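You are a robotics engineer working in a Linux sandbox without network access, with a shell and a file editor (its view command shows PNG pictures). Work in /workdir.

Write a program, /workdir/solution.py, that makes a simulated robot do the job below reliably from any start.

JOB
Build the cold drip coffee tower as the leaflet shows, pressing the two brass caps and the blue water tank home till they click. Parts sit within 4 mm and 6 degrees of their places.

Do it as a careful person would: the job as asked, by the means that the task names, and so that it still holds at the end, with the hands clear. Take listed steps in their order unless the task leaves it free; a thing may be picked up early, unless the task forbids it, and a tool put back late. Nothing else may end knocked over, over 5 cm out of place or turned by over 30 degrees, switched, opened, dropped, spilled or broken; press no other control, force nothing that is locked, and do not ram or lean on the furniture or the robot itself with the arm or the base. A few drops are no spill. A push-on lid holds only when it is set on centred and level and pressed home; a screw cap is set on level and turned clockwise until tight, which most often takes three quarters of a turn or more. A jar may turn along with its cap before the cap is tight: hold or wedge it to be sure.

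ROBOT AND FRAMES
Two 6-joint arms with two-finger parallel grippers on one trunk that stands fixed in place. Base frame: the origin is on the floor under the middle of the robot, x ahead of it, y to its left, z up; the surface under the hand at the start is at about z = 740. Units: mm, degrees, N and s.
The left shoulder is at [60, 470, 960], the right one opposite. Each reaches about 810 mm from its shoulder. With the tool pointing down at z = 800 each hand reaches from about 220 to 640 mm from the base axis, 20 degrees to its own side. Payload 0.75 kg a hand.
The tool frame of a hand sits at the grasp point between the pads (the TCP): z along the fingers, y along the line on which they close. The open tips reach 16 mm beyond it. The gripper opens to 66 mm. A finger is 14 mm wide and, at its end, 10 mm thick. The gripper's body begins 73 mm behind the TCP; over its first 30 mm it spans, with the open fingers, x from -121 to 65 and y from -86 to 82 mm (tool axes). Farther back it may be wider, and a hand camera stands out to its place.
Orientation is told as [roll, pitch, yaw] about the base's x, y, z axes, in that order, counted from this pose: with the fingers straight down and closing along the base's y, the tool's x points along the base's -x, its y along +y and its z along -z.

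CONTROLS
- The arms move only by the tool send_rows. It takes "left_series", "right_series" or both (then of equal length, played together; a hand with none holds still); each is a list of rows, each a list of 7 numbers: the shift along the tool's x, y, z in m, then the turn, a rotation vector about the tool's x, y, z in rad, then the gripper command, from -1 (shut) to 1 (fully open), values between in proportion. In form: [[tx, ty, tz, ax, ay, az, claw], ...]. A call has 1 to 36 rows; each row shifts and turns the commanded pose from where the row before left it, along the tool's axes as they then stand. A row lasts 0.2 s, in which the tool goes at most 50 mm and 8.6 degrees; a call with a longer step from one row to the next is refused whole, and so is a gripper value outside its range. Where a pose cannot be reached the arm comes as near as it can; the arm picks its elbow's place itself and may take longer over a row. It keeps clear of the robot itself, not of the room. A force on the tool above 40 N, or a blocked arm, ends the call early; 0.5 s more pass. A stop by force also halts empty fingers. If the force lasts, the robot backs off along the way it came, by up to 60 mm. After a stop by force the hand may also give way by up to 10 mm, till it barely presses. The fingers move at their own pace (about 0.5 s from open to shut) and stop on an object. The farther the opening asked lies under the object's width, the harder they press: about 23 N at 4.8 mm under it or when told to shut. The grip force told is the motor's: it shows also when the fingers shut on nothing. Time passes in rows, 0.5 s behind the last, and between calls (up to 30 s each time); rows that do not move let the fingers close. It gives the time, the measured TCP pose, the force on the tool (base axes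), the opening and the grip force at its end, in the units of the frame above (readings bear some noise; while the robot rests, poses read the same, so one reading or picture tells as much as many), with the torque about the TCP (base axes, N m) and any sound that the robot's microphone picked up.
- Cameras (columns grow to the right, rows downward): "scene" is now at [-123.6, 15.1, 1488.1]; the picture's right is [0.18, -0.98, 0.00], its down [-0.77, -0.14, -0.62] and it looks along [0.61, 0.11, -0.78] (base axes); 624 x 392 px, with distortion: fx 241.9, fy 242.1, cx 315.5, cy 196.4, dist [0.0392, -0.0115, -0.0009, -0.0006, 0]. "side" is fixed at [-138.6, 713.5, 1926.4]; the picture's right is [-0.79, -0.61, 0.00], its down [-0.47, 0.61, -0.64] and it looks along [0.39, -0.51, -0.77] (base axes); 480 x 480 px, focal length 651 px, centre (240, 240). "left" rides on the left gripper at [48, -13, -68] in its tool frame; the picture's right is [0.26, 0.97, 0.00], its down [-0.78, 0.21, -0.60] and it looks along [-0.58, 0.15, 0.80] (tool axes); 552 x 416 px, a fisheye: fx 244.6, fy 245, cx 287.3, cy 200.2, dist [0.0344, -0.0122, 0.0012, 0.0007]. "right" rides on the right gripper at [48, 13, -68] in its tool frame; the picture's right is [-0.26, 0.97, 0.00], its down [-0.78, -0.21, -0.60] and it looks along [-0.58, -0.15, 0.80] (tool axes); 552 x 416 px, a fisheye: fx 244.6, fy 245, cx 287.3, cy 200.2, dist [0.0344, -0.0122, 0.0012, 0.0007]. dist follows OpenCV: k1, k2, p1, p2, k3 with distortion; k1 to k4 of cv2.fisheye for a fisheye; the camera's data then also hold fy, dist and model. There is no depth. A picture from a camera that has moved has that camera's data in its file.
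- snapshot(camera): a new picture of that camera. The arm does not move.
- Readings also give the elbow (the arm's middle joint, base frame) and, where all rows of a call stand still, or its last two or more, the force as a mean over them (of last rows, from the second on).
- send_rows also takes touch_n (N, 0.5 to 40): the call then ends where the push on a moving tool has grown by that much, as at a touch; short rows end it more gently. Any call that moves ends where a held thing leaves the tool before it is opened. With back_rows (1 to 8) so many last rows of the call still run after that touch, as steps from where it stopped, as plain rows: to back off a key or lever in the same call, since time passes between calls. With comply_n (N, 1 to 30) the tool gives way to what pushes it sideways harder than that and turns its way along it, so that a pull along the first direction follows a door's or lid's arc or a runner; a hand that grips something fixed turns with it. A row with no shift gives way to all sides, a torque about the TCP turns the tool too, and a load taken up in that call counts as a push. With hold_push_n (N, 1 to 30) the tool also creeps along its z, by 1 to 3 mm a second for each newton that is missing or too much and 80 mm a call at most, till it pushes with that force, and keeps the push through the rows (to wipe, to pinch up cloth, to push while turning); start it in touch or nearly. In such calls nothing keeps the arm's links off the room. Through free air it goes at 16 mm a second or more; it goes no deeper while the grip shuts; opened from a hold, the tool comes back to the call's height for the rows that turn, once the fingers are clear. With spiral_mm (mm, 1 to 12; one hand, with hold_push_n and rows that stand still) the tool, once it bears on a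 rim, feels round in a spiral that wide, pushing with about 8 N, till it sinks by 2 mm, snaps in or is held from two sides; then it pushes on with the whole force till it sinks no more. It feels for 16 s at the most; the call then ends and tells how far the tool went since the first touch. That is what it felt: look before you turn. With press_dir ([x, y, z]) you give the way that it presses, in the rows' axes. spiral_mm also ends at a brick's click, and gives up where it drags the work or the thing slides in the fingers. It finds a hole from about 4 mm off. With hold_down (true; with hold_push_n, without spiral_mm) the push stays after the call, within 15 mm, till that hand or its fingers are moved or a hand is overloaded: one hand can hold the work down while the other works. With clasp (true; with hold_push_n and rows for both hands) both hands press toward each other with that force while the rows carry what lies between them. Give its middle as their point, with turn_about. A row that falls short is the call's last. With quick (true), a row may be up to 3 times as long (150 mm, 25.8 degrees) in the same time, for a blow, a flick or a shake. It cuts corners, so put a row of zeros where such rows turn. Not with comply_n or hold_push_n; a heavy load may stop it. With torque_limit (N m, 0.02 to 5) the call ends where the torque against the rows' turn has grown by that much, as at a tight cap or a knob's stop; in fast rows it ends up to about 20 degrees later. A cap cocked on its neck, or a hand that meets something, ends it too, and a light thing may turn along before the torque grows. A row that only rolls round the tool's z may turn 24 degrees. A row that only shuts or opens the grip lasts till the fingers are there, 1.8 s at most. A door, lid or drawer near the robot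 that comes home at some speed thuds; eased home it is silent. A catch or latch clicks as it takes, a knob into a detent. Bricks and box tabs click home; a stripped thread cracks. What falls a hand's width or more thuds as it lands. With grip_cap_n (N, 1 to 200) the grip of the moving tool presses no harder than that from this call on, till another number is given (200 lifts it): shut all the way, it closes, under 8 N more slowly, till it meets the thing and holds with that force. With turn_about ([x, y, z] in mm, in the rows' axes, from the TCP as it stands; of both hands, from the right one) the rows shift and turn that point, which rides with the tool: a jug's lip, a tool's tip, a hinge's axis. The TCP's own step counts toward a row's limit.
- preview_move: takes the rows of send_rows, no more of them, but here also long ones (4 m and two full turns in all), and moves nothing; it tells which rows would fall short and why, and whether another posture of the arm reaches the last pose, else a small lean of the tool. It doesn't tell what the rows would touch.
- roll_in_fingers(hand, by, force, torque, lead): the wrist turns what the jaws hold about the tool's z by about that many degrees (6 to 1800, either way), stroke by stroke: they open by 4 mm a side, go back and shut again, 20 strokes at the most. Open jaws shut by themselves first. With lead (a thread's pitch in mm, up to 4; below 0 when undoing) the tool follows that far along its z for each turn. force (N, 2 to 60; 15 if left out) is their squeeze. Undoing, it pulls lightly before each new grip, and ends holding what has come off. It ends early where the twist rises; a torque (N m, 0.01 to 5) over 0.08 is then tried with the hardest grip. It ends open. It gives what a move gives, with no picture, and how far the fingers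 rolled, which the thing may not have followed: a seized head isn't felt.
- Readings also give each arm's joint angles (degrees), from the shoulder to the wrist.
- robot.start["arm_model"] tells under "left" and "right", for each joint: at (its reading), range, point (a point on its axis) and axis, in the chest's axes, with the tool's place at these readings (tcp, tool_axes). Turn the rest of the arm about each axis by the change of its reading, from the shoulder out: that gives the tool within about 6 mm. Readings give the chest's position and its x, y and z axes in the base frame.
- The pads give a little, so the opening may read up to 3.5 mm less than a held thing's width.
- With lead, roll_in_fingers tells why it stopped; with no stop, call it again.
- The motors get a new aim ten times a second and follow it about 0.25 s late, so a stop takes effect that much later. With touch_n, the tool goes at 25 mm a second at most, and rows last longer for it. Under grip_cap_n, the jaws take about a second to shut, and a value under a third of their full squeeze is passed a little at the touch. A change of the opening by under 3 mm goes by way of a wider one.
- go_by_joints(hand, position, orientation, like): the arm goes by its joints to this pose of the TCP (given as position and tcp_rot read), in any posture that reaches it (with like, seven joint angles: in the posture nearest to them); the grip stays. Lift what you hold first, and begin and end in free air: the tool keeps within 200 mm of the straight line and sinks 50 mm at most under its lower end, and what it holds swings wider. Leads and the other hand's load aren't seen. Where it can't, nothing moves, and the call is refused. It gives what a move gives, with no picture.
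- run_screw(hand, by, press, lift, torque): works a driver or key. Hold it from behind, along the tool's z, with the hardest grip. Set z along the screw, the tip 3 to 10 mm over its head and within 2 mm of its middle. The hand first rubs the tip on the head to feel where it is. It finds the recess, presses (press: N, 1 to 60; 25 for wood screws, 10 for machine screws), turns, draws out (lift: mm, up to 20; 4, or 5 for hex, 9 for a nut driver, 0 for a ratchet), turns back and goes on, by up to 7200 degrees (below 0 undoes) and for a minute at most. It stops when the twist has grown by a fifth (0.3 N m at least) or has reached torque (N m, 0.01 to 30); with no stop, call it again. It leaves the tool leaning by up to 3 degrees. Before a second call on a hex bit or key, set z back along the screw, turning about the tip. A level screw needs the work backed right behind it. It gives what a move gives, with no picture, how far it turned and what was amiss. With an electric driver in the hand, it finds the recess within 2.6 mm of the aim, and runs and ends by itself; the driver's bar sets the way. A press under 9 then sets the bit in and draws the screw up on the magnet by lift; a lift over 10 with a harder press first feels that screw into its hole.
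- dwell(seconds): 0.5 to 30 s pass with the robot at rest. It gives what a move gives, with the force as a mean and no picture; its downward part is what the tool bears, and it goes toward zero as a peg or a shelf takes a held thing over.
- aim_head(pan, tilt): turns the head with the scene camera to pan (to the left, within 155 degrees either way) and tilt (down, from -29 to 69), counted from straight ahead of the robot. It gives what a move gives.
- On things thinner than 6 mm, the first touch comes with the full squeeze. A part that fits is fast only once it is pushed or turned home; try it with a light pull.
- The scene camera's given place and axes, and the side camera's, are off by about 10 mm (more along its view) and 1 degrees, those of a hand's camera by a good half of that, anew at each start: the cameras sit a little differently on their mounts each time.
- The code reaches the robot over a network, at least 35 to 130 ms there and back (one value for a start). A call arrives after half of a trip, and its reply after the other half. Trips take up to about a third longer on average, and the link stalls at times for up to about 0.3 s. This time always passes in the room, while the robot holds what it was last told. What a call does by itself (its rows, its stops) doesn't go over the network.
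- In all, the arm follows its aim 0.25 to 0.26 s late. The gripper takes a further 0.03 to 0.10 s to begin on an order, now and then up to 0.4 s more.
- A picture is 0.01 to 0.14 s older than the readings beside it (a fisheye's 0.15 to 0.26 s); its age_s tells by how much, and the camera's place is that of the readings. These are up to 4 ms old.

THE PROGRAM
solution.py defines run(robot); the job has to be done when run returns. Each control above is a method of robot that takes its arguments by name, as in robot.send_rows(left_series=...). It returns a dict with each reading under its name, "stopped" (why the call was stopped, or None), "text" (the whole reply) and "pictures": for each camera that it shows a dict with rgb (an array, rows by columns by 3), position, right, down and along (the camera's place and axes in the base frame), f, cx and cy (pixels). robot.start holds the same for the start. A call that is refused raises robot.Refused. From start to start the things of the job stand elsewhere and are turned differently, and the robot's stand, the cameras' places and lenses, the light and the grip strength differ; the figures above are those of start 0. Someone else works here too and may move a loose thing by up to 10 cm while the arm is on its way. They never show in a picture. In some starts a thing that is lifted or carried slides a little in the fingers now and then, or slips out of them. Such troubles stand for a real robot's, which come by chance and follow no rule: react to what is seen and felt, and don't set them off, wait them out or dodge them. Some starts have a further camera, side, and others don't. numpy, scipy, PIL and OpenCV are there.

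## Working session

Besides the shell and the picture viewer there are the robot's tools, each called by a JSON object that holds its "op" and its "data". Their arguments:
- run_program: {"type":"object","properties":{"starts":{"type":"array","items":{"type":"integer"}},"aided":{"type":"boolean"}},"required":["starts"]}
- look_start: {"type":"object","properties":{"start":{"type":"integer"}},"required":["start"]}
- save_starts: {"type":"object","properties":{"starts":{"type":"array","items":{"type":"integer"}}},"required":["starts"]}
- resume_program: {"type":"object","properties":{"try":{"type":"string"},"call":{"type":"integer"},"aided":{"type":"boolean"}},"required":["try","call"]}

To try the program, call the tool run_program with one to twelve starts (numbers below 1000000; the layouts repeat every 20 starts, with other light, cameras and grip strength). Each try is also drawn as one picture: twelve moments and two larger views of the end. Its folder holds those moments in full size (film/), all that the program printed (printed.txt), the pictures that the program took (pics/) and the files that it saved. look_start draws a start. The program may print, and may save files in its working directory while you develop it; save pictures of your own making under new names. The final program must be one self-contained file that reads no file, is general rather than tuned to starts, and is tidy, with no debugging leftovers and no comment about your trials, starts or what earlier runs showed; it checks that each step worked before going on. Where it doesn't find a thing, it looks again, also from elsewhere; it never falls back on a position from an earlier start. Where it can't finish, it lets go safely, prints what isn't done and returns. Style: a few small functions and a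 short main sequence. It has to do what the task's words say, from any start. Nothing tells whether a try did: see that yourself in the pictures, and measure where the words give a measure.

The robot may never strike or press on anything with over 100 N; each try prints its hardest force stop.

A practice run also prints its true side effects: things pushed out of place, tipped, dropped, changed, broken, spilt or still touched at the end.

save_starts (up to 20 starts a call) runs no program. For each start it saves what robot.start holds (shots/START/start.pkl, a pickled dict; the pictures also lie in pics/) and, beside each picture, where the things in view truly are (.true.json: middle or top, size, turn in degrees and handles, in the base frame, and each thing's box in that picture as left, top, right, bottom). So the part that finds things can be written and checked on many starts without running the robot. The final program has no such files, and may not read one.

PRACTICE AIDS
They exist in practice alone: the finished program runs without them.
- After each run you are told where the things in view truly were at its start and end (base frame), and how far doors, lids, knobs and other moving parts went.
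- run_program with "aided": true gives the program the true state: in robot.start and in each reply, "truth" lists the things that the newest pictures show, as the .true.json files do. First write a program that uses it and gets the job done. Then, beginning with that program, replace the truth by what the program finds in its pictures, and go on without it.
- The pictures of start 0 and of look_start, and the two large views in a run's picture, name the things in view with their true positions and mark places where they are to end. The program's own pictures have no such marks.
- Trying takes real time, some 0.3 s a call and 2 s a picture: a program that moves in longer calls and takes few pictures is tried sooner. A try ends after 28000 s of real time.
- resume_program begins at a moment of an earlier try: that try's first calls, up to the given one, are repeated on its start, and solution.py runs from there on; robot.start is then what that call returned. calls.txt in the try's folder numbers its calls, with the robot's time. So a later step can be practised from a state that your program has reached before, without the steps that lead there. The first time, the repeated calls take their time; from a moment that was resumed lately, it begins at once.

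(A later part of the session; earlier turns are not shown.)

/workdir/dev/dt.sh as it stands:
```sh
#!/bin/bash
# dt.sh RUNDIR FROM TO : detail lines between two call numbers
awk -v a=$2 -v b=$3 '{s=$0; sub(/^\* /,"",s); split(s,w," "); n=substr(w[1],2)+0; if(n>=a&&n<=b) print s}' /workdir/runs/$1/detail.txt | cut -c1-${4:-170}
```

```bash
cd /workdir; cat src/10_arm.py; cat dev/h.py; cat dev/s_h.py; cat dev/t_f.py; cat dev/s_redo.py
```

```text
# ---------------------------------------------------------------- arms

UPPER_ARM, UPPER_BEND, FOREARM, HAND = np.hypot(300, 60), np.arctan2(60, 300), 300.0, 199.75
LOWEST = np.array([-170, -98, 22, -172, 4, -172]) * DEG
HIGHEST = np.array([170, 70, 172, 172, 122, 172]) * DEG
OPEN = 66.0
FRICTION = np.array([0.18, 0.23, 0.42, 0.15, 0.26, 0.2]) * DEG
BINDING = np.array([0.0, 0.2, 0.0, 0.0, 0.0, 0.0]) * DEG  # further friction, for each 100 mm of lever
DROOP = np.array([0.0, 0.31, 0.1, 0.7, 0.42, 0.0]) * DEG  # of the motors, for each 100 mm of lever
RUN_UP = np.array([0.5, 0.6, 0.7, 1.0, 1.0, 1.0]) * DEG
STIFFNESS = np.array([60, 110, 150, 10, 37, 10])  # N m for a radian
SHOULDER = np.arange(6) == 1
COARSENESS = np.array([700, 1e5, 1e5, 45, 45, 30])  # how badly each joint serves for small sideways moves
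WANDER = spread(1.5, 0.25)  # what the calibration leaves unexplained
MOUNTING = spread((3.5, 3.5, 7), 0.7)  # how far a hand's camera sits from its given place
ROW_UNITS = np.array([1e-3, 1e-3, 1e-3, 1, 1, 1])


def told_pose(position, degrees):
    """A tool's pose from its position and its roll, pitch and yaw, as the robot tells them."""
    pose = shift(*position)
    pose[:3, :3] = Rotation.from_euler("xyz", degrees, degrees=True).as_matrix()
    return pose @ TOOL_DOWN


class Link:
    """Calls the robot's controls, passes the readings on to the arms and keeps the sounds that the replies tell of."""

    def __init__(self, robot):
        self.robot, self.start, self.arms, self.sounds = robot, robot.start, [], []

    def call(self, control, **arguments):
        try:
            reply = getattr(self.robot, control)(**arguments)
        except self.robot.Refused as refusal:
            raise Trouble(f"a move was refused: {refusal}") from None
        self.sounds += re.findall(r"snap|pop", " ".join(re.findall(r"heard:.*", reply["text"])))
        for arm in self.arms:
            arm.note(reply)
        return reply

    def clicked(self, heard):
        """Whether, after so many sounds, something has clicked home and not popped off again."""
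        return self.sounds[heard:][-1:] == ["snap"]

    def picture(self, camera):
        return Picture(self.robot.snapshot(camera=camera)["pictures"][camera])


class Arm:
    """One arm: its geometry, where it truly is, and moves that allow for its joints' friction."""

    def __init__(self, link, name, belief):
        self.link, self.name, self.belief = link, name, belief
        side = 1 if name == "right" else -1
        self.signs = np.array([side, 1, 1, side, 1, side])
        self.shoulder = np.add(link.start["chest position"], link.start["arm_model"][name]["point"][1])
        self.offset = np.zeros(6)       # true joint angles less their readings
        self.sag = np.zeros(6)          # how the links bend, for each 100 mm of lever
        self.ways = np.ones(6)          # which way each joint moved last
        self.trim = np.zeros((2, 6))    # learnt part of the command's lead, going down and going up
        self.balks = []                 # the hand's poses where it has fallen short
        self.offset_slot = belief.add(self.offset.__iadd__, np.array([2.2, 1.5, 1.5, 3.5, 2.2, 3.5]) * DEG)
        self.sag_slot = belief.add(self.sag.__iadd__, np.array([0, 0.15, 0.15, 0.2, 0.2, 0]) * DEG)
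        self.hand = Node(belief, self, deviations=WANDER)
        self.grip, self.read = OPEN, np.zeros(6)
        self.note(link.start)
        self.start_over()
        view = link.start["pictures"][name]
        self.picture, camera = Picture(view), shift(*view["position"])
        camera[:3, :3] = Rotation.from_matrix(np.c_[view["right"], view["down"], view["along"]]).as_matrix()
        self.camera = Node(belief, self.hand, inverse(self.tool(self.read)) @ camera, MOUNTING)

    def frames(self, q):
        """Poses of the shoulder, elbow, wrist and tool for joint angles (..., 6)."""
        q = np.moveaxis(np.asarray(q), -1, 0)
        shoulder = shift(*self.shoulder) @ turn(2, q[0]) @ turn(1, q[1])
        elbow = shoulder @ shift(60, 0, 300) @ turn(1, q[2] - np.pi / 2)
        wrist = elbow @ shift(FOREARM, 0, 0) @ turn(0, q[3]) @ turn(1, q[4])
        return shoulder, elbow, wrist, wrist @ turn(0, q[5]) @ shift(HAND, 0, 0) @ turn(1, np.pi / 2)

    def tool(self, q):
        return self.frames(q)[3]

    def jacobian(self, q):
        """Tool motion, in the tool's own axes, for each joint."""
        step = inverse(self.tool(q)) @ self.tool(q + 1e-5 * np.eye(6))
        return np.c_[step[:, :3, 3], step[:, 2, 1], step[:, 0, 2], step[:, 1, 0]].T / 1e-5

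    def solve(self, hand):
        """True joint angles for hand pose(s), elbow up and wrist bent down; NaN where out of reach."""
        tool = hand @ inverse(self.hand.local)
        to = tool[..., :3, 3] - HAND * tool[..., :3, 2] - self.shoulder
        span = norm(to, axis=-1)
        with np.errstate(invalid="ignore"):
            bend = np.arccos((span ** 2 - UPPER_ARM ** 2 - FOREARM ** 2) / (2 * UPPER_ARM * FOREARM))
        lean = np.arccos(to[..., 2] / span) - np.arctan2(FOREARM * np.sin(bend), UPPER_ARM + FOREARM * np.cos(bend))
        waist = np.arctan2(to[..., 1], to[..., 0])
        w = turn(1, np.pi / 2 - lean - bend) @ turn(2, -waist) @ tool @ turn(1, -np.pi / 2)
        roll, spin = np.arctan2(w[..., 1, 0], -w[..., 2, 0]), np.arctan2(w[..., 0, 1], w[..., 0, 2])
        pitch = np.arccos(np.clip(w[..., 0, 0], -1, 1))
        q = np.stack([waist, lean - UPPER_BEND, bend + UPPER_BEND, roll, pitch, spin], -1)
        return np.where(((q - self.offset > LOWEST) & (q - self.offset < HIGHEST)).all(-1, keepdims=True), q, np.nan)

    def levers(self, q):
        """The lever of the hand's weight about each joint, in units of 100 mm."""
        heights = (self.tool(q + 1e-5 * np.eye(7, 6)) @ [0, 0, -110, 1])[:, 2]
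        return (heights[:6] - heights[6]) / 1e-3

    def bend(self, q):
        """True joint angles less their readings."""
        return self.offset - self.sag * self.levers(q)

    @property
    def q(self):
        return self.read + self.bend(self.read)

    def pose(self):
        return self.tool(self.q)

    def jaws(self):
        return [(fingers(self.opening), self.hand.pose())]

    def body(self):
        """The shapes of the hand, the forearm and the upper arm, with their poses."""
        shoulder, elbow, _, _ = self.frames(self.q)
        return [(fingers(self.opening) + PALM, self.hand.pose()),
                (TUBE, elbow @ turn(1, np.pi / 2)), (TUBE, shoulder @ turn(1, UPPER_BEND))]

    def slopes(self):
        slopes = np.zeros((6, len(self.belief.cov)))
        slopes[:, self.offset_slot] = adjoint(self.pose()) @ self.jacobian(self.q)
        slopes[:, self.sag_slot] = -slopes[:, self.offset_slot] * self.levers(self.read)
        return slopes

    def note(self, reply):
        """Takes in the readings of a reply."""
        name = self.name
        q = np.radians(reply[name + "_joint angles"])[[0, 1, 3, 4, 5, 6]] * self.signs
        told, weight = told_pose(reply[name + "_position"], reply[name + "_tcp_rot"]), np.array([1 / 200] * 3 + [1] * 3)
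        jacobian, miss = self.jacobian(q) * weight[:, None], untwist(inverse(self.tool(q)) @ told) * weight
        q = q + np.linalg.solve(jacobian.T @ jacobian + np.eye(6), jacobian.T @ miss)
        moved = norm(q - self.read) / DEG
        keep = np.exp(-(moved / 60) ** 2 - min(moved, 3) / 150)
        self.hand.local = twist(keep * untwist(self.hand.local))
        self.belief.fade(self.hand.slot, keep, np.diag(np.sqrt(1 - keep ** 2) * WANDER))
        self.read, self.opening, self.force = q, reply[name + "_opening"], np.array(reply[name + "_force"])

    def reading(self, q):
        """What the joints read at these true angles."""
        return q - self.bend(q - self.offset)

    def friction(self, q):
        return FRICTION + BINDING * np.abs(self.levers(q))

    def aim(self, q, ways):
        """The command that brings the joints to these true angles, moving those ways."""
        read = self.reading(q)
        trim = (1 - ways) / 2 * self.trim[0] + (1 + ways) / 2 * self.trim[1]
        return read + DROOP * self.levers(read) + ways * self.friction(read) + trim

    def start_over(self):
        """Takes the motors' aim to be where they stand."""
        self.command, self.anchored = np.clip(self.read + DROOP * self.levers(self.read), LOWEST, HIGHEST), False
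        self.sent = self.tool(self.command)

    def anchor(self):
        """Tells the motors their aim outright, as rows only add to it. That may be refused near the other arm."""
        like = np.degrees(self.command * self.signs)
        position = self.sent[:3, 3].round(1)
        orientation = Rotation.from_matrix((self.sent @ TOOL_DOWN)[:3, :3]).as_euler("xyz", degrees=True).round(1)
        with suppress(Trouble):
            self.link.call("go_by_joints", hand=self.name, position=position.tolist(), orientation=orientation.tolist(),
                           like=np.insert(like, 2, 0).tolist())
            self.sent, self.anchored = told_pose(position, orientation), True

    def row(self, pose):
        """The row that takes the motors' aim on to a pose. Rows count to four decimals; the next one makes up the rest."""
        row = (untwist(inverse(self.sent) @ pose) * ROW_UNITS).round(4)
        self.sent = self.sent @ twist(row / ROW_UNITS)
        return [*row, 2 * self.grip / OPEN - 1]

    def send(self, commands):
        """Plays commanded joint angles as rows."""
        rows = []
        for command in commands:
            poses = self.tool(np.linspace(self.command, command, 11))
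            steps = np.array([untwist(step) for step in inverse(poses[:-1]) @ poses[1:]])
            count = int(max(norm(steps[:, :3], axis=1).max() / 4.2, norm(steps[:, 3:], axis=1).max() / (0.75 * DEG))) + 1
            rows += [self.row(pose) for pose in self.tool(np.linspace(self.command, command, count + 1)[1:])]
            self.command = command
        for first in range(0, len(rows), 36):
            reply = self.link.call("send_rows", **{self.name + "_series": rows[first:first + 36]})
            if reply["stopped"] or "out of reach" in reply["text"]:
                self.balks += [] if reply["stopped"] else [self.hand.pose()]
                self.start_over()
                self.anchor()
                raise Trouble(reply["stopped"] or "the hand fell short")

    def follow(self, path, joints=True):
        """Moves some joints through true angles, one a row, leading each by its friction."""
        here, commands = self.q, []
        for q in path:
            moving = np.abs(q - here) > 0.04 * DEG
            ways = np.where(moving, np.sign(q - here), self.ways)
            if (ways != self.ways)[1:3].any():
                commands.append(self.aim(here, 0.9 * ways + 0.1 * self.ways))
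            here, self.ways = np.where(moving, q, here), ways
            commands.append(self.aim(here, ways))
        self.send(np.where(joints, commands, self.command))

    def swing(self, angle):
        """Turns the shoulder alone, so that the hand keeps to its arc however the joint sticks and slips."""
        angles = np.linspace(0, angle, int(abs(angle) / (0.3 * DEG)) + 2)[1:]
        self.follow(self.q + np.outer(angles, SHOULDER), SHOULDER)

    def nudge(self, points, moves):
        """Moves points that ride on the hand a little sideways, mainly by the wrist."""
        moved = apply(self.tool(self.q + 1e-5 * np.eye(7, 6)) @ inverse(self.pose()), points)[..., :2].reshape(7, -1)
        slopes = (moved[:6] - moved[6]).T / 1e-5
        step = np.linalg.solve(slopes.T @ slopes + np.diag(COARSENESS ** 2), slopes.T @ moves[:, :2].ravel())
        joints = np.abs(step * slopes).max(0) > 0.22
        self.arrive(self.q + step * joints, self.ways, joints)
        self.ease(joints)

    def line(self, goal, step):
        """Joint angles along the straight line from the hand to a pose."""
        start = self.hand.pose()
        whole = untwist(inverse(start) @ goal)
        count = int(max(norm(whole[:3]), 100 * norm(whole[3:])) / step) + 1
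        path = self.solve(np.array([start @ twist(whole * (k + 1) / count) for k in range(count)]))
        if np.isnan(path).any():
            raise Trouble("the way is out of reach")
        return path

    def poise(self, pose, onward):
        """Comes to a pose with every joint already moving the way that it must go on."""
        q, further = self.solve(pose), self.solve(onward)
        if np.isnan(q + further).any():
            raise Trouble("the place is out of reach")
        self.arrive(q, np.where(np.abs(further - q) > 0.15 * DEG, np.sign(further - q), self.ways))

    def arrive(self, q, ways, joints=True):
        """Comes to these true angles after a short run-up those ways."""
        back = q - ways * RUN_UP * joints
        self.follow([back, back, (back + q) / 2, q, q], joints)
        self.learn(q, joints)

    def learn(self, q, joints=True):
        """Corrects the commands' lead by what the joints have missed these true angles."""
        miss = np.clip(self.reading(q) - self.read, -DEG / 2, DEG / 2)
        self.trim[(self.ways > 0).astype(int), np.arange(6)] += 0.5 * miss * joints

    def lift(self, kind):
        """Takes the hand straight up or, at the end of its reach, up on the shoulder's arc."""
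        ends = np.array([self.hand.pose(), raised(kind, self.hand.pose())])
        if np.isnan(self.solve(ends)).any():
            self.swing(-np.ptp(ends[:, 2, 3]) / norm(ends[0, :2, 3] - self.shoulder[:2]))
        else:
            self.follow(self.line(ends[1], 6))

    def ease(self, joints=True):
        """Takes back the lead by which some joints were moved, so that their friction holds them still."""
        self.send([self.command - self.ways * self.friction(self.read) * joints])

    def relax(self):
        """Takes any push off the hand."""
        self.send([self.read + DROOP * self.levers(self.read)])

    def set_grip(self, opening):
        self.grip = opening
        self.send([self.command])

    def lean_on(self, force, rows=4):
        """Commands that raise the push at the hand, by a force in the base frame, without moving it aside."""
        torques = self.jacobian(self.q)[:3].T @ self.pose()[:3, :3].T @ force / 1000
        return list(np.linspace(self.command, self.command + torques / STIFFNESS, rows + 1)[1:])
"dev harness: runs main.run with logging only (truth, if there, is used for the log alone)"
import os; os.environ['OPENBLAS_NUM_THREADS']='1'
import sys,pickle,time,re,traceback,cProfile,resource; sys.path[:0]=['/workdir/dev','/workdir']
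import main
from main import *
np.set_printoptions(precision=1,suppress=True,linewidth=220)
KINDS={k.name:k for k in [BASE]+PARTS}
def kname(n):
    w=n.split()
    if w[1]=='tower' and w[0] in('dark','pale'): return w[0]+' '+w[2]
    return 'filter' if 'filter' in n else w[-1]
PROFILE=False
class G: start=None; stop=9999; notes=[]; ev=[]; depth=0; pics=[]; npk=0; n=0; truth=[]; looks=[]; known={}; f=None; bench=None; t=0
def log(s,ev=False):
    if G.f is None: G.f=open('detail.txt','w')
    s=re.sub(r'\[ +','[',re.sub(r' +',' ',s)).replace(' ]',']'); G.f.write(('* ' if ev else '')+f'c{G.n} {s}\n'); G.f.flush()
main.print=lambda s:log('PRINT '+s,True)
class Rec:
    def __init__(s,robot): s.robot=robot; s.start=robot.start; s.Refused=robot.Refused
    def __getattr__(s,n):
        f=getattr(s.robot,n)
        def g(**kw):
            if G.n>=G.stop: raise SystemExit
            r=f(**kw); G.n+=1; G.t=r['text'].split('t: ')[1].split()[0] if 't: ' in r['text'] else G.t
            if n=='snapshot': keep_pic(r['pictures'][kw['camera']])
            if n=='snapshot': G.truth=r.get('truth',[]); watch_truth()
            for l in r['text'].split('\n'):
                if not re.match(r'(t:|hardest press|stops so far|left_|right_|chest|head pan|taken|(left|right) joints allow)',l): log('TEXT '+l[:150],'snap' not in l)
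            return r
        return g
def watch_truth():
    held=[t.kind.name for t in (G.bench.things if G.bench else []) if t.parent and not isinstance(t.parent,Thing)]
    for t in G.truth:
        k=kname(t['name']); L=G.known.setdefault(k,[]); c=np.array(t['centre']); d=[norm(c-p) for p in L]
        if len(L)<(2 if 'post' in k or k=='cap' else 1) and min(d,default=99)>8: L.append(c); continue
        i=int(np.argmin(d))
        if d[i]>4 and k not in held and k!=getattr(G,'just',None): log(f'MOVED {k} {L[i]} -> {c} tilt {t["tilt"]}',True)
        if d[i]>4 and len(L)>1 and k in held:
            h=[x for x in G.bench.things if x.kind.name==k and x.parent and not isinstance(x.parent,Thing)]; i=getattr(G,'hi',i) if getattr(G,'hk',None) is h[0] else i; G.hi,G.hk=i,h[0]
        L[i]=c
    G.just=held[0] if held else None
def true_of(th):
    c=apply(th.pose(),[0,0,th.kind.height/2]); T=[t for t in G.truth if kname(t['name'])==th.kind.name]
    return min(T,key=lambda t:norm(t['centre']-c)) if T else None
def vs(th):
    t=true_of(th)
    return f" e{apply(th.pose(),[0,0,th.kind.height/2])-t['centre']} lean {lean_of(th.pose())/DEG:.1f}/{t['tilt']} foot {t['foot_top_z'][0]-740:.0f}" if t else ''
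_look=Bench.look
def look(b,arm,focus=None):
    G.bench=b; G.notes=[]; before=arm.camera.pose(); p0=focus.pose() if focus else None; G.sup={}; fit=_look(b,arm,focus); d=untwist(inverse(before)@arm.camera.pose())
    fr=sys._getframe(1)
    while fr.f_code.co_name in('g','sight','glance','<listcomp>'): fr=fr.f_back
    S=fr.f_locals.get('self'); S=S if isinstance(S,Setting) else None; s=f'L{len(G.looks)} {fr.f_code.co_name} {arm.name[0]} j{norm(d[:3]):.1f}/{norm(d[3:])/DEG:.1f}'; ev=False
    if focus:
        u=untwist(inverse(p0)@focus.pose()); s+=f' {focus.kind.name} {fit.support:.2f}/{fit.count} d{norm(u[:3]):.1f}/{norm(u[3:5])/DEG:.1f}'+vs(focus); ev=norm(u[:3])>9
        if S: s+=f' off {S.off()[:3,3]} mis {S.misfit():.1f}'
        elif 'carry' in fr.f_locals: u=untwist(inverse(arm.hand.pose())@focus.pose()@fr.f_locals['carry'].grip); s+=f' rel {u[:3]} {u[3:]/DEG}'
        s+=f' op {arm.opening} F{np.round(arm.force)}' if arm.opening<64 else ''
    else: s+=' '+' '.join(f'{t.kind.name[0]}{t.kind.name[-3:]}:{f.support:.2f}' for t,f in G.sup.items() if f.count>20)
    log(s,ev)
    G.looks.append(dict(notes=G.notes,h=arm.name,n=G.n,cam=arm.camera.pose(),hand=arm.hand.pose(),opening=arm.opening,truth=G.truth,fn=fr.f_code.co_name,q=arm.q,read=arm.read,ways=arm.ways.copy(),command=arm.command.copy(),force=arm.force,
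        focus=b.things.index(focus) if focus else None,things=[(t.kind.name,t.pose(),G.sup[t].support if t in G.sup else None,t.parent is arm.hand,t.placed,t.lost) for t in b.things]))
    return fit
Bench.look=look
_measure=Bench.measure
def measure(b,arm,node,*a,**k):
    fit=_measure(b,arm,node,*a,**k)
    if isinstance(node,Thing) and hasattr(G,'sup'): G.sup[node]=fit
    return fit
Bench.measure=measure
def wrapf(owner,name,before=None,after=None):
    f=getattr(owner,name)
    def g(*a,**k):
        if before: before(*a)
        r=f(*a,**k)
        if after: after(r,*a)
        return r
    setattr(owner,name,g)
def tilt_of(P): return np.arccos(-P[2,2])/DEG
wrapf(main,'fit_part',lambda b,k,s:log(f'== {k.name} t{G.t} cpu{time.process_time():.0f}'))
wrapf(main,'take',lambda b,t,c:log(f'take {t.kind.name} {c.arm.name} cost {c.cost:.1f} {"RELAY" if isinstance(c.goal,Spot) else ""} at {t.pose()[:3,3]} lean {lean_of(t.pose())/DEG:.0f} hand tilt {tilt_of(t.pose()@c.grip):.0f}/{tilt_of(c.grip):.0f}'))
wrapf(main,'find',None,lambda r,k,v,*a:log(f'find {k.name} {r[1]:.2f} {apply(r[0],k.middle)} tilt {lean_of(r[0])/DEG:.0f} views {len(v)}'))
wrapf(Bench,'search',lambda b,t:log(f'search {t.kind.name}'),lambda r,b,t:log(f'found {t.kind.name}'+vs(t),True))
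def errors(b,tag):
    def e(t): c=apply(t.pose(),[0,0,t.kind.height/2]); return min((c-p for p in G.known.get(t.kind.name,[c*9])),key=norm)
    e0=e(b.base)*[1,1,0]; E=np.array([norm(e(t)-e0) for t in b.loose_parts()]); log(f'{tag} base {e0} errors {E.round().astype(int)}',E.max()>15 and tag=='SURVEY')
wrapf(Bench,'set_on_holders',lambda b:errors(b,'FOUND'),lambda r,b:errors(b,'RAISED'))
wrapf(Bench,'survey',None,lambda r,b:errors(b,'SURVEY'))
wrapf(main,'leave',lambda b:log('leave '+', '.join(f'{a.name} {a.offset/DEG}' for a in b.arms)))
def keep_pic(p,flush=False):
    if p is not None: G.pics.append(dict({k:v for k,v in p.items() if k!='rgb'},jpg=cv2.imencode('.jpg',np.ascontiguousarray(p['rgb'][...,::-1]),[cv2.IMWRITE_JPEG_QUALITY,95,cv2.IMWRITE_JPEG_SAMPLING_FACTOR,cv2.IMWRITE_JPEG_SAMPLING_FACTOR_444])[1]))
    if len(G.pics)==100 or flush: pickle.dump(G.pics,open(f'shots{G.npk}.pkl','wb')); G.npk+=1; G.pics=[]
def idx(n): return None if n is None else n.parent.name if isinstance(n.parent,Arm) else n.slot.start//6
def event(owner,name,args):
    f=getattr(owner,name)
    def g(s,*a,**k):
        if not G.depth: G.ev.append((name,)+args(s,*a,**k))
        elif name=='note': G.notes.append((name,)+args(s,*a,**k))
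        G.depth+=1
        try: return f(s,*a,**k)
        finally: G.depth-=1
    setattr(owner,name,g)
event(Arm,'note',lambda s,r:(s.name,{k:v for k,v in r.items() if k.startswith(s.name+'_')},s.ways.copy(),getattr(s,'command',np.zeros(6)).copy(),s.grip))
event(Bench,'look',lambda s,arm,focus=None:(arm.name,idx(focus),len(G.looks),[(idx(t),t.kind.name,t.lost,t.placed) for t in s.things]))
event(Bench,'measure',lambda s,arm,node,*a,guess=None,**k:(arm.name,idx(node),None if guess is None else inverse(arm.camera.pose())@guess))
for n in('waver','shake'): event(Thing,n,lambda s,*mm:(idx(s),*mm))
event(Thing,'grasp',lambda s,arm:(idx(s),arm.name))
event(Thing,'lay',lambda s,pose:(idx(s),pose,G.bench.base.pose()))
event(Thing,'rest',lambda s,parent,pose,*mm:(idx(s),idx(parent),pose,mm,s.pose(),G.bench.base.pose()))
event(Thing,'put',lambda s,parent,pose:(idx(s),idx(parent),pose))
event(Thing,'loosen',lambda s,dev:(idx(s),dev))
class P(pickle.Pickler):
    def persistent_id(s,o): return o.name if isinstance(o,Kind) else 'link' if isinstance(o,Link) else 'pic' if isinstance(o,Picture) else None
def checkpoint(b,what,obj=None):
    with open(f'ck{G.n}_{what}.pkl','wb') as f: P(f).dump((b,obj))
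def restore(robot,path):
    link=Link(robot)
    class U(pickle.Unpickler):
        def persistent_load(s,i): return link if i=='link' else None if i=='pic' else KINDS[i]
    b,obj=U(open(path,"rb")).load(); link.arms=b.arms; G.bench=b
    for a in b.arms:
        if hasattr(robot,"snapshot"): a.picture=link.picture(a.name)
    return b,obj
wrapf(main,'fit_part',lambda b,k,s:checkpoint(b,k.name.replace(' ','')))
wrapf(Setting,'insert',lambda s:s.kind in(PALE_SHELF,CAP,TANK,FILTER) and checkpoint(s.bench,'enter'+s.kind.name.replace(' ',''),s))
def finish(b):
    steps=STEPS[sum(t.placed for t in b.things)-1:]
    try:
        while steps: main.fit_part(b,steps[0][0],Site(b,*steps[0])); steps=steps[1:]
    except Trouble as t: log(f'PRINT Not done {t}',True)
    main.leave(b)
def run(robot,job=None):
    t0=time.time(); cv2.setNumThreads(1); pr=cProfile.Profile()
    import ctypes
        for n in('scipy_openblas_set_num_threads64_','scipy_openblas_set_num_threads','openblas_set_num_threads'):
            if hasattr(ctypes.CDLL(l),n): getattr(ctypes.CDLL(l),n)(1)
    if PROFILE: pr.enable()
    try: (job or main.run)(Rec(robot))
    except SystemExit: pass
    except Exception: log('CRASH '+traceback.format_exc()[-900:],True)
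    log(f'END looks {len(G.looks)} t{G.t} wall {time.time()-t0:.0f} cpu {time.process_time():.0f} mem {resource.getrusage(0).ru_maxrss//1000}',True); PROFILE and pr.dump_stats('prof.out'); pickle.dump(G.looks,open('log.pkl','wb')); keep_pic(None,True)
    pickle.dump(dict(ev=G.ev,start=dict(robot.start,pictures={h:robot.start['pictures'].get(h) for h in('left','right')})),open('events.pkl','wb'))
import sys; sys.path[:0]=['/workdir/dev','/workdir']
from h import run,G
G.stop=1400
import h,pickle,glob
from h import *
class R: start={}
def ck(run,what,i=0):
    f=sorted(glob.glob(f'/workdir/runs/{run}/ck*_{what}.pkl'),key=lambda s:int(s.split('/ck')[-1].split('_')[0]))[i]; return restore(R,f)
if __name__=='__main__':
    b,_=ck('028_start248','cap',1); L=pickle.load(open('/workdir/runs/028_start248/log.pkl','rb')); arm=b.arms[1]
    for i in (185,187,188,189,190,191):
        q=L[i]['q']; _,el,wr,tool=arm.frames(q); P=apply(el,FOREARM_SKIN)
        cap=[t for t in b.things if t.kind is CAP and t.placed][0]; c=apply(inverse(el),apply(cap.pose(),[0,0,20])); c2=apply(inverse(tool),apply(cap.pose(),[0,0,20]))
        print(i,q/DEG,gaps(np.float32(P[None]),b.obstacles()),'cap top in forearm',c,'in tool',c2, gaps(np.float32(apply(tool,hand_points(44))[None]),[o for o in b.obstacles() if o[1][2,3]>800]))
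import sys,os,re; sys.path[:0]=['/workdir/dev','/workdir']
import h
from h import *
G.stop=1900
N=int((re.findall(r'start(\d+)',os.getcwd()) or [0])[-1])
todo=[BEAKER,DARK_POST,DARK_SHELF,FUNNEL,DISH,PALE_POST,PALE_SHELF,NOZZLE,LID] if N%20 in (1,2,7,15) else [LID]
_check=Setting.check
def check(s):
    _check(s)
    if s.thing.placed and s.kind in todo:
        todo.remove(s.kind); s.thing.placed=False; raise Trouble('forced redo')
Setting.check=check
log(f'cwd {os.getcwd()} {N}')
```

```bash
cd /workdir; ls runs/051_start417; sed -n 490,510p runs/051_start417/calls.txt | cut -c1-400; dev/dt.sh 051_start417 490 505 260
```

```text
calls.txt
ck125_darkpost.pkl
ck153_darkpost.pkl
ck209_darkshelf.pkl
ck244_funnel.pkl
ck277_filter.pkl
ck295_enterfilter.pkl
ck323_enterfilter.pkl
ck337_dish.pkl
ck372_palepost.pkl
ck408_palepost.pkl
ck483_paleshelf.pkl
ck97_beaker.pkl
detail.txt
events.pkl
film
film.png
log.pkl
pics
printed.txt
shots0.pkl
shots1.pkl
shots2.pkl
solution.py
490 921.9 s snapshot
491 924.0 s send_rows
492 924.1 s snapshot
493 926.5 s send_rows
494 926.5 s snapshot
495 928.1 s send_rows
496 930.7 s send_rows
497 930.8 s snapshot
498 939.0 s send_rows
499 940.8 s send_rows
500 941.6 s go_by_joints
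501 942.8 s send_rows
502 945.2 s send_rows
503 953.8 s send_rows
504 955.2 s send_rows
505 955.3 s snapshot
506 963.9 s send_rows
507 969.8 s send_rows
508 969.9 s snapshot
509 977.5 s send_rows
510 984.0 s send_rows
c490 L192 come_over r j0.1/0.1 pale shelf 0.97/301 d0.2/0.0 e[0.1 -2.9 0.1] lean 0.2/0 foot 14 rel [11.8 1.3 43.7] [-0.1 0.2 -0.]
c492 L193 come_over r j0.1/0.0 pale shelf 0.97/302 d0.0/0.0 e[0.1 -2.9 0.1] lean 0.2/0 foot 14 rel [10.1 -0.1 43.8] [0.2 0.1 0.1]
c494 L194 grip r j0.6/0.1 pale shelf 0.96/430 d0.2/0.0 e[0.3 -2.8 0.] lean 0.2/0 foot 14 rel [0. -0.7 1.5] [0. -0.1 -0.2]
c497 L195 take r j0.4/0.1 pale shelf 0.87/395 d0.5/0.2 e[0.4 -2.5 -0.5] lean 0.2/0 foot 58 rel [-0.4 0. 1.] [-0.1 -0.3 -0.2] op 54.7 F[-1. -0. -6.]
c499 TEXT stopped in row 5 (right hand): the held thing left the tool; the commanded pose is now the measured one
c500 PRINT pale shelf: stopped in row 5 (right hand): the held thing left the tool; the commanded pose is now the measured one
c502 search pale shelf
c505 L196 close_views r j0.8/0.1 base:0.80 delf:0.91 dost:0.89 post:0.51 post:0.46 dish:0.41 ccap:0.72 fnel:0.31 fter:0.32 bker:0.36
```

```bash
cd /workdir; for f in runs/0{37,40,42,46,47,49,50,51}_*/detail.txt; do if grep -q -E 'left the tool|slipped' $f; then echo "== $f"; grep -E '^\*' $f | grep -E 'PRINT|found|MOVED' | cut -c1-170 | head -8; fi; done; for f in runs/048_*/printed.txt; do echo $f; cat $f | cut -c1-150; done
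```

```text
== runs/040_start294/detail.txt
* c214 PRINT funnel: stopped in row 9 (left hand): the held thing left the tool; the commanded pose is now the measured one
* c218 MOVED funnel [383. 279. 770.] -> [364. 323. 766.] tilt 90
* c223 found funnel e[4.5 2.7 0.2] lean 89.1/90 foot -6
* c581 PRINT pale shelf: the way is out of reach
== runs/042_start312/detail.txt
* c226 PRINT dish: stopped in row 7 (left hand): the held thing left the tool; the commanded pose is now the measured one
* c230 MOVED dish [354. 238. 748.] -> [359. 240. 748.] tilt 0
* c236 found dish e[-1. 3.6 0.5] lean 0.0/0 foot 0
* c351 PRINT pale shelf: the hand did not come down on it
* c551 MOVED cap [449. 67. 960.] -> [446. 70. 960.] tilt 0
== runs/042_start313/detail.txt
* c230 PRINT dark post: it does not go in
* c342 PRINT funnel: stopped in row 8 (left hand): the held thing left the tool; the commanded pose is now the measured one
* c347 MOVED filter [431. 284. 754.] -> [431. 293. 754.] tilt 0
* c352 found funnel e[7.8 -6.6 -0.4] lean 62.9/61 foot -18
* c580 MOVED cap [342. -194. 750.] -> [283. -165. 750.] tilt 0
* c580 PRINT cap: it is not where it was
* c602 found cap e[-0.2 -1.6 0.] lean 0.0/0 foot 0
== runs/042_start316/detail.txt
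* c48 found filter e[7.9 4.5 0.] lean 0.0/0 foot 0
* c51 MOVED beaker [401. 187. 775.] -> [371. 239. 775.] tilt 0
* c51 PRINT beaker: it is not where it was
* c70 found beaker e[5.9 0.5 0.] lean 0.0/0 foot 0
* c486 PRINT cap: stopped in row 7 (right hand): the held thing left the tool; the commanded pose is now the measured one
* c490 MOVED cap [459. -204. 750.] -> [454. -198. 750.] tilt 0
* c496 found cap e[4.2 1.3 0.] lean 0.0/0 foot 0
== runs/046_start335/detail.txt
* c365 PRINT pale shelf: stopped in row 12 (right hand): the held thing left the tool; the commanded pose is now the measured one
* c384 found pale shelf e[6.4 0.8 0.5] lean 0.0/0 foot 14
* c495 PRINT cap: stopped in row 1 (right hand): the held thing left the tool; the commanded pose is now the measured one
* c505 found cap e[6.3 0.7 0.] lean 0.0/0 foot 0
* c636 PRINT lid: the hand did not come down on it
== runs/047_start349/detail.txt
* c270 PRINT filter: the place is out of reach
* c574 PRINT nozzle: stopped in row 7 (right hand): the held thing left the tool; the commanded pose is now the measured one
* c578 MOVED nozzle [533. -222. 757.] -> [517. -216. 753.] tilt 50
* c584 found nozzle e[3.3 6.5 -0.1] lean 47.1/50 foot -16
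== runs/051_start412/detail.txt
* c443 PRINT cap: stopped in row 7 (right hand): the held thing left the tool; the commanded pose is now the measured one
* c447 MOVED cap [355. -465. 750.] -> [360. -470. 750.] tilt 0
* c453 found cap e[-2.4 2. 0.] lean 0.0/0 foot 0
== runs/051_start417/detail.txt
* c80 found pale post e[0.6 -2.8 0.] lean 0.0/0 foot 12
* c88 found pale post e[2. -2.1 0.] lean 0.0/0 foot 12
* c97 found filter e[2.9 -1.6 0.] lean 0.0/0 foot 0
* c416 found pale post e[3.7 -3.7 0.] lean 0.0/0 foot 12
* c500 PRINT pale shelf: stopped in row 5 (right hand): the held thing left the tool; the commanded pose is now the measured one
* c691 PRINT Not done: pale shelf, cap, cap, nozzle, tank, lid (the pale shelf is nowhere to be seen).
== runs/051_start428/detail.txt
* c257 PRINT funnel: stopped in row 9 (left hand): the held thing left the tool; the commanded pose is now the measured one
* c267 found funnel e[4.8 -3.1 0.] lean 0.0/0 foot 0
runs/048_start361/printed.txt
beaker: it is not where it was
runs/048_start362/printed.txt
beaker: it is not where it was
runs/048_start363/printed.txt
runs/048_start368/printed.txt
runs/048_start371/printed.txt
runs/048_start373/printed.txt
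tank: it is not where it was
runs/048_start376/printed.txt
runs/048_start379/printed.txt
nozzle: it is not where it was
runs/048_start380/printed.txt
beaker: it is not where it was
dark shelf: stopped in row 11 (right hand): the held thing left the tool; the commanded pose is now the measured one
runs/048_start384/printed.txt
tank: the hand fell short
tank: the hand fell short
tank: the hand fell short
Not done: tank, lid (the tank could not be brought to its place).
runs/048_start389/printed.txt
filter: the hand has no room there
runs/048_start395/printed.txt
```

```bash
cd /workdir/dev; export OPENBLAS_NUM_THREADS=1; python3 lk.py 051_start417 196 197 198 cols=2; cat ../src/20_picture.py | sed -n 60,176p
```

```text
        peaks = at * ((at > before) & (at >= after))
        best = np.arange(len(pixels)), np.argmax(peaks / (peaks + 0.05) * np.exp(-0.8 * (offsets / reach) ** 2), 1)
        between = (before - after)[best] / np.minimum((before - 2 * at + after)[best], -1e-9)
        return offsets[best[1]] + np.clip(between, -1, 1) / 4, peaks[best] ** 2 / (peaks[best] ** 2 + 0.015 ** 2)


def pairs(numbers):
    return np.ascontiguousarray(numbers, np.complex64)[..., None].view(np.float32)


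def pick(image, pixels, how=cv2.INTER_NEAREST):
    values = cv2.remap(image, pairs(np.atleast_2d(pixels)), None, how, borderMode=cv2.BORDER_REPLICATE)
    return values.reshape(pixels.shape + image.shape[2:])


def hidden(points, eye, shape, grow):
    """Which points the shape hides from eye, all in its own axes."""
    rays, to, covered = points - eye, shape.balls[:, :3] - eye, np.zeros(len(points), bool)
    near = (to ** 2).sum(1) - np.maximum(rays @ to.T, 0) ** 2 / (rays ** 2).sum(1, keepdims=True) < (shape.balls[:, 3] + 3) ** 2
    for k in np.flatnonzero(near.any(0)):
        covered[near[:, k]] |= shape.hulls[k].hides(points[near[:, k]], eye, grow)
    return covered


def visible_outline(picture, shape, pose, screens):
    """The shape's outline, less what it and the screens hide. Poses are told from the camera."""
    eye = inverse(pose)[:3, 3]
    points, ways = shape.outline(eye, 3 * norm(shape.balls[:, :3] - eye, axis=1).mean() / picture.f)
    keep = picture.shows(picture.project(apply(pose, points))) & ~hidden(points, eye, shape, -0.2)
    for screen, place in screens if keep.any() else ():
        back = inverse(place)
        keep[keep] = ~hidden(apply(back @ pose, points[keep]), back[:3, 3], screen, 1.0)
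    return points[keep], ways[keep]


def pixel_slopes(picture, pose, points):
    """How the points' pixels move with each of the six twists of the pose."""
    moved = picture.project(apply(pose @ SMALL_TWISTS, points))
    return (moved[:6] - moved[6]).T / 1e-4


@dataclass
class Fit:
    """A shape's pose as fitted in a picture, how much of its outline bears it out, and what that tells."""
    pose: np.ndarray = None
    support: float = 0.0
    count: int = 0
    information: np.ndarray = None
    pull: np.ndarray = None

    @property
    def good(self):
        return self.support > 0.35 and self.count > 20

    @property
    def evidence(self):
        return (self.support - 0.2) * self.count


def roughly_align(picture, shape, pose, cov, screens, reach):
    """Tries many poses within cov, up to some pixels away. Returns the one best borne out by edges, and its outline."""
    while True:
        outline = visible_outline(picture, shape, pose, screens)
        if len(outline[0]) < 12:
            return pose, outline
        some = RANDOM.permutation(len(outline[0]))[:160]
        points, ways = outline[0][some], outline[1][some]
        pixels, normals = picture.lines(apply(pose, points), ways @ pose[:3, :3].T)
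        slopes = pixel_slopes(picture, pose, points)
        leash = (slopes.conj().T @ slopes).real / len(points) / reach ** 2
        near = cov @ inverse(np.eye(6) + leash @ cov)
        sizes, axes = np.linalg.eigh((near + near.T) / 2)
        root = axes * np.sqrt(np.maximum(sizes, 0))
        swings = np.sqrt(np.maximum(np.linalg.eigvalsh(root.T @ leash @ root), 0)) * reach
        if swings.max() < 0.6:
            return pose, outline
        blur = int(np.clip(round(swings.max() / 4), 0, 4))
        draws = np.float32(RANDOM.normal(size=(int(min(np.prod(1 + 2.5 * swings / (1 + blur)) * 8, 5000)), 6))) * 1.3
        draws[0] = 0
        moved = np.complex64(pixels) + draws @ np.complex64(slopes @ root).T
        scores = picture.support(moved, np.complex64(normals), blur).mean(1)
        best = np.argmax(scores * np.exp(-0.01 * (draws ** 2).sum(1)))
        pose, reach = pose @ twist(root @ draws[best]), min(reach, swings.max()) / 2.5


def outline_bias(pose, points):
    """Covariance of the error that blur and an inexact shape leave in a fitted pose, however many points are used."""
    middle = points.mean(0)
    ray, size = middle - inverse(pose)[:3, 3], norm(points - middle, axis=1).mean()
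    blur = 0.1 + 0.001 * norm(ray)
    root = np.c_[adjoint(shift(*middle)) * spread(blur, 3 * blur / size / DEG), np.r_[ray * 2 * blur / size, 0, 0, 0]]
    return root @ root.T


def track(picture, shape, expected, cov, screens, guess=None, reach=12):
    """Fits a shape's outline to the picture's edges, near a pose that is expected with covariance cov."""
    pose, (points, ways) = roughly_align(picture, shape, expected if guess is None else guess, cov, screens, reach)
    if len(points) < 12:
        return Fit(pose)
    for band in (3, 2.5, 2, 1.5):
        pixels, normals = picture.lines(apply(pose, points), ways @ pose[:3, :3].T)
        offsets, clarity = picture.nearest_edges(pixels, normals, band)
        slopes = (pixel_slopes(picture, pose, points) * normals.conj()[:, None]).real
        step = untwist(inverse(expected) @ pose)
        offsets = offsets + slopes @ step
        variance = 0.4 ** 2 + (0.25 * picture.f / norm(apply(pose, points), axis=1)) ** 2
        for _ in range(4):
            weights = clarity / (1 + ((offsets - slopes @ step) / (0.4 * band)) ** 2)
            trust = weights / variance / (1 + weights.sum() / 30)
            information, pull = slopes.T @ (trust[:, None] * slopes), slopes.T @ (trust * offsets)
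            step = cov @ np.linalg.solve(np.eye(6) + information @ cov, pull)
        pose = expected @ twist(step)
    pixels, normals = picture.lines(apply(pose, points), ways @ pose[:3, :3].T)
    discount = inverse(np.eye(6) + information @ outline_bias(pose, points))
    return Fit(pose, picture.support(pixels, normals).mean(), len(points), discount @ information, discount @ pull)
```

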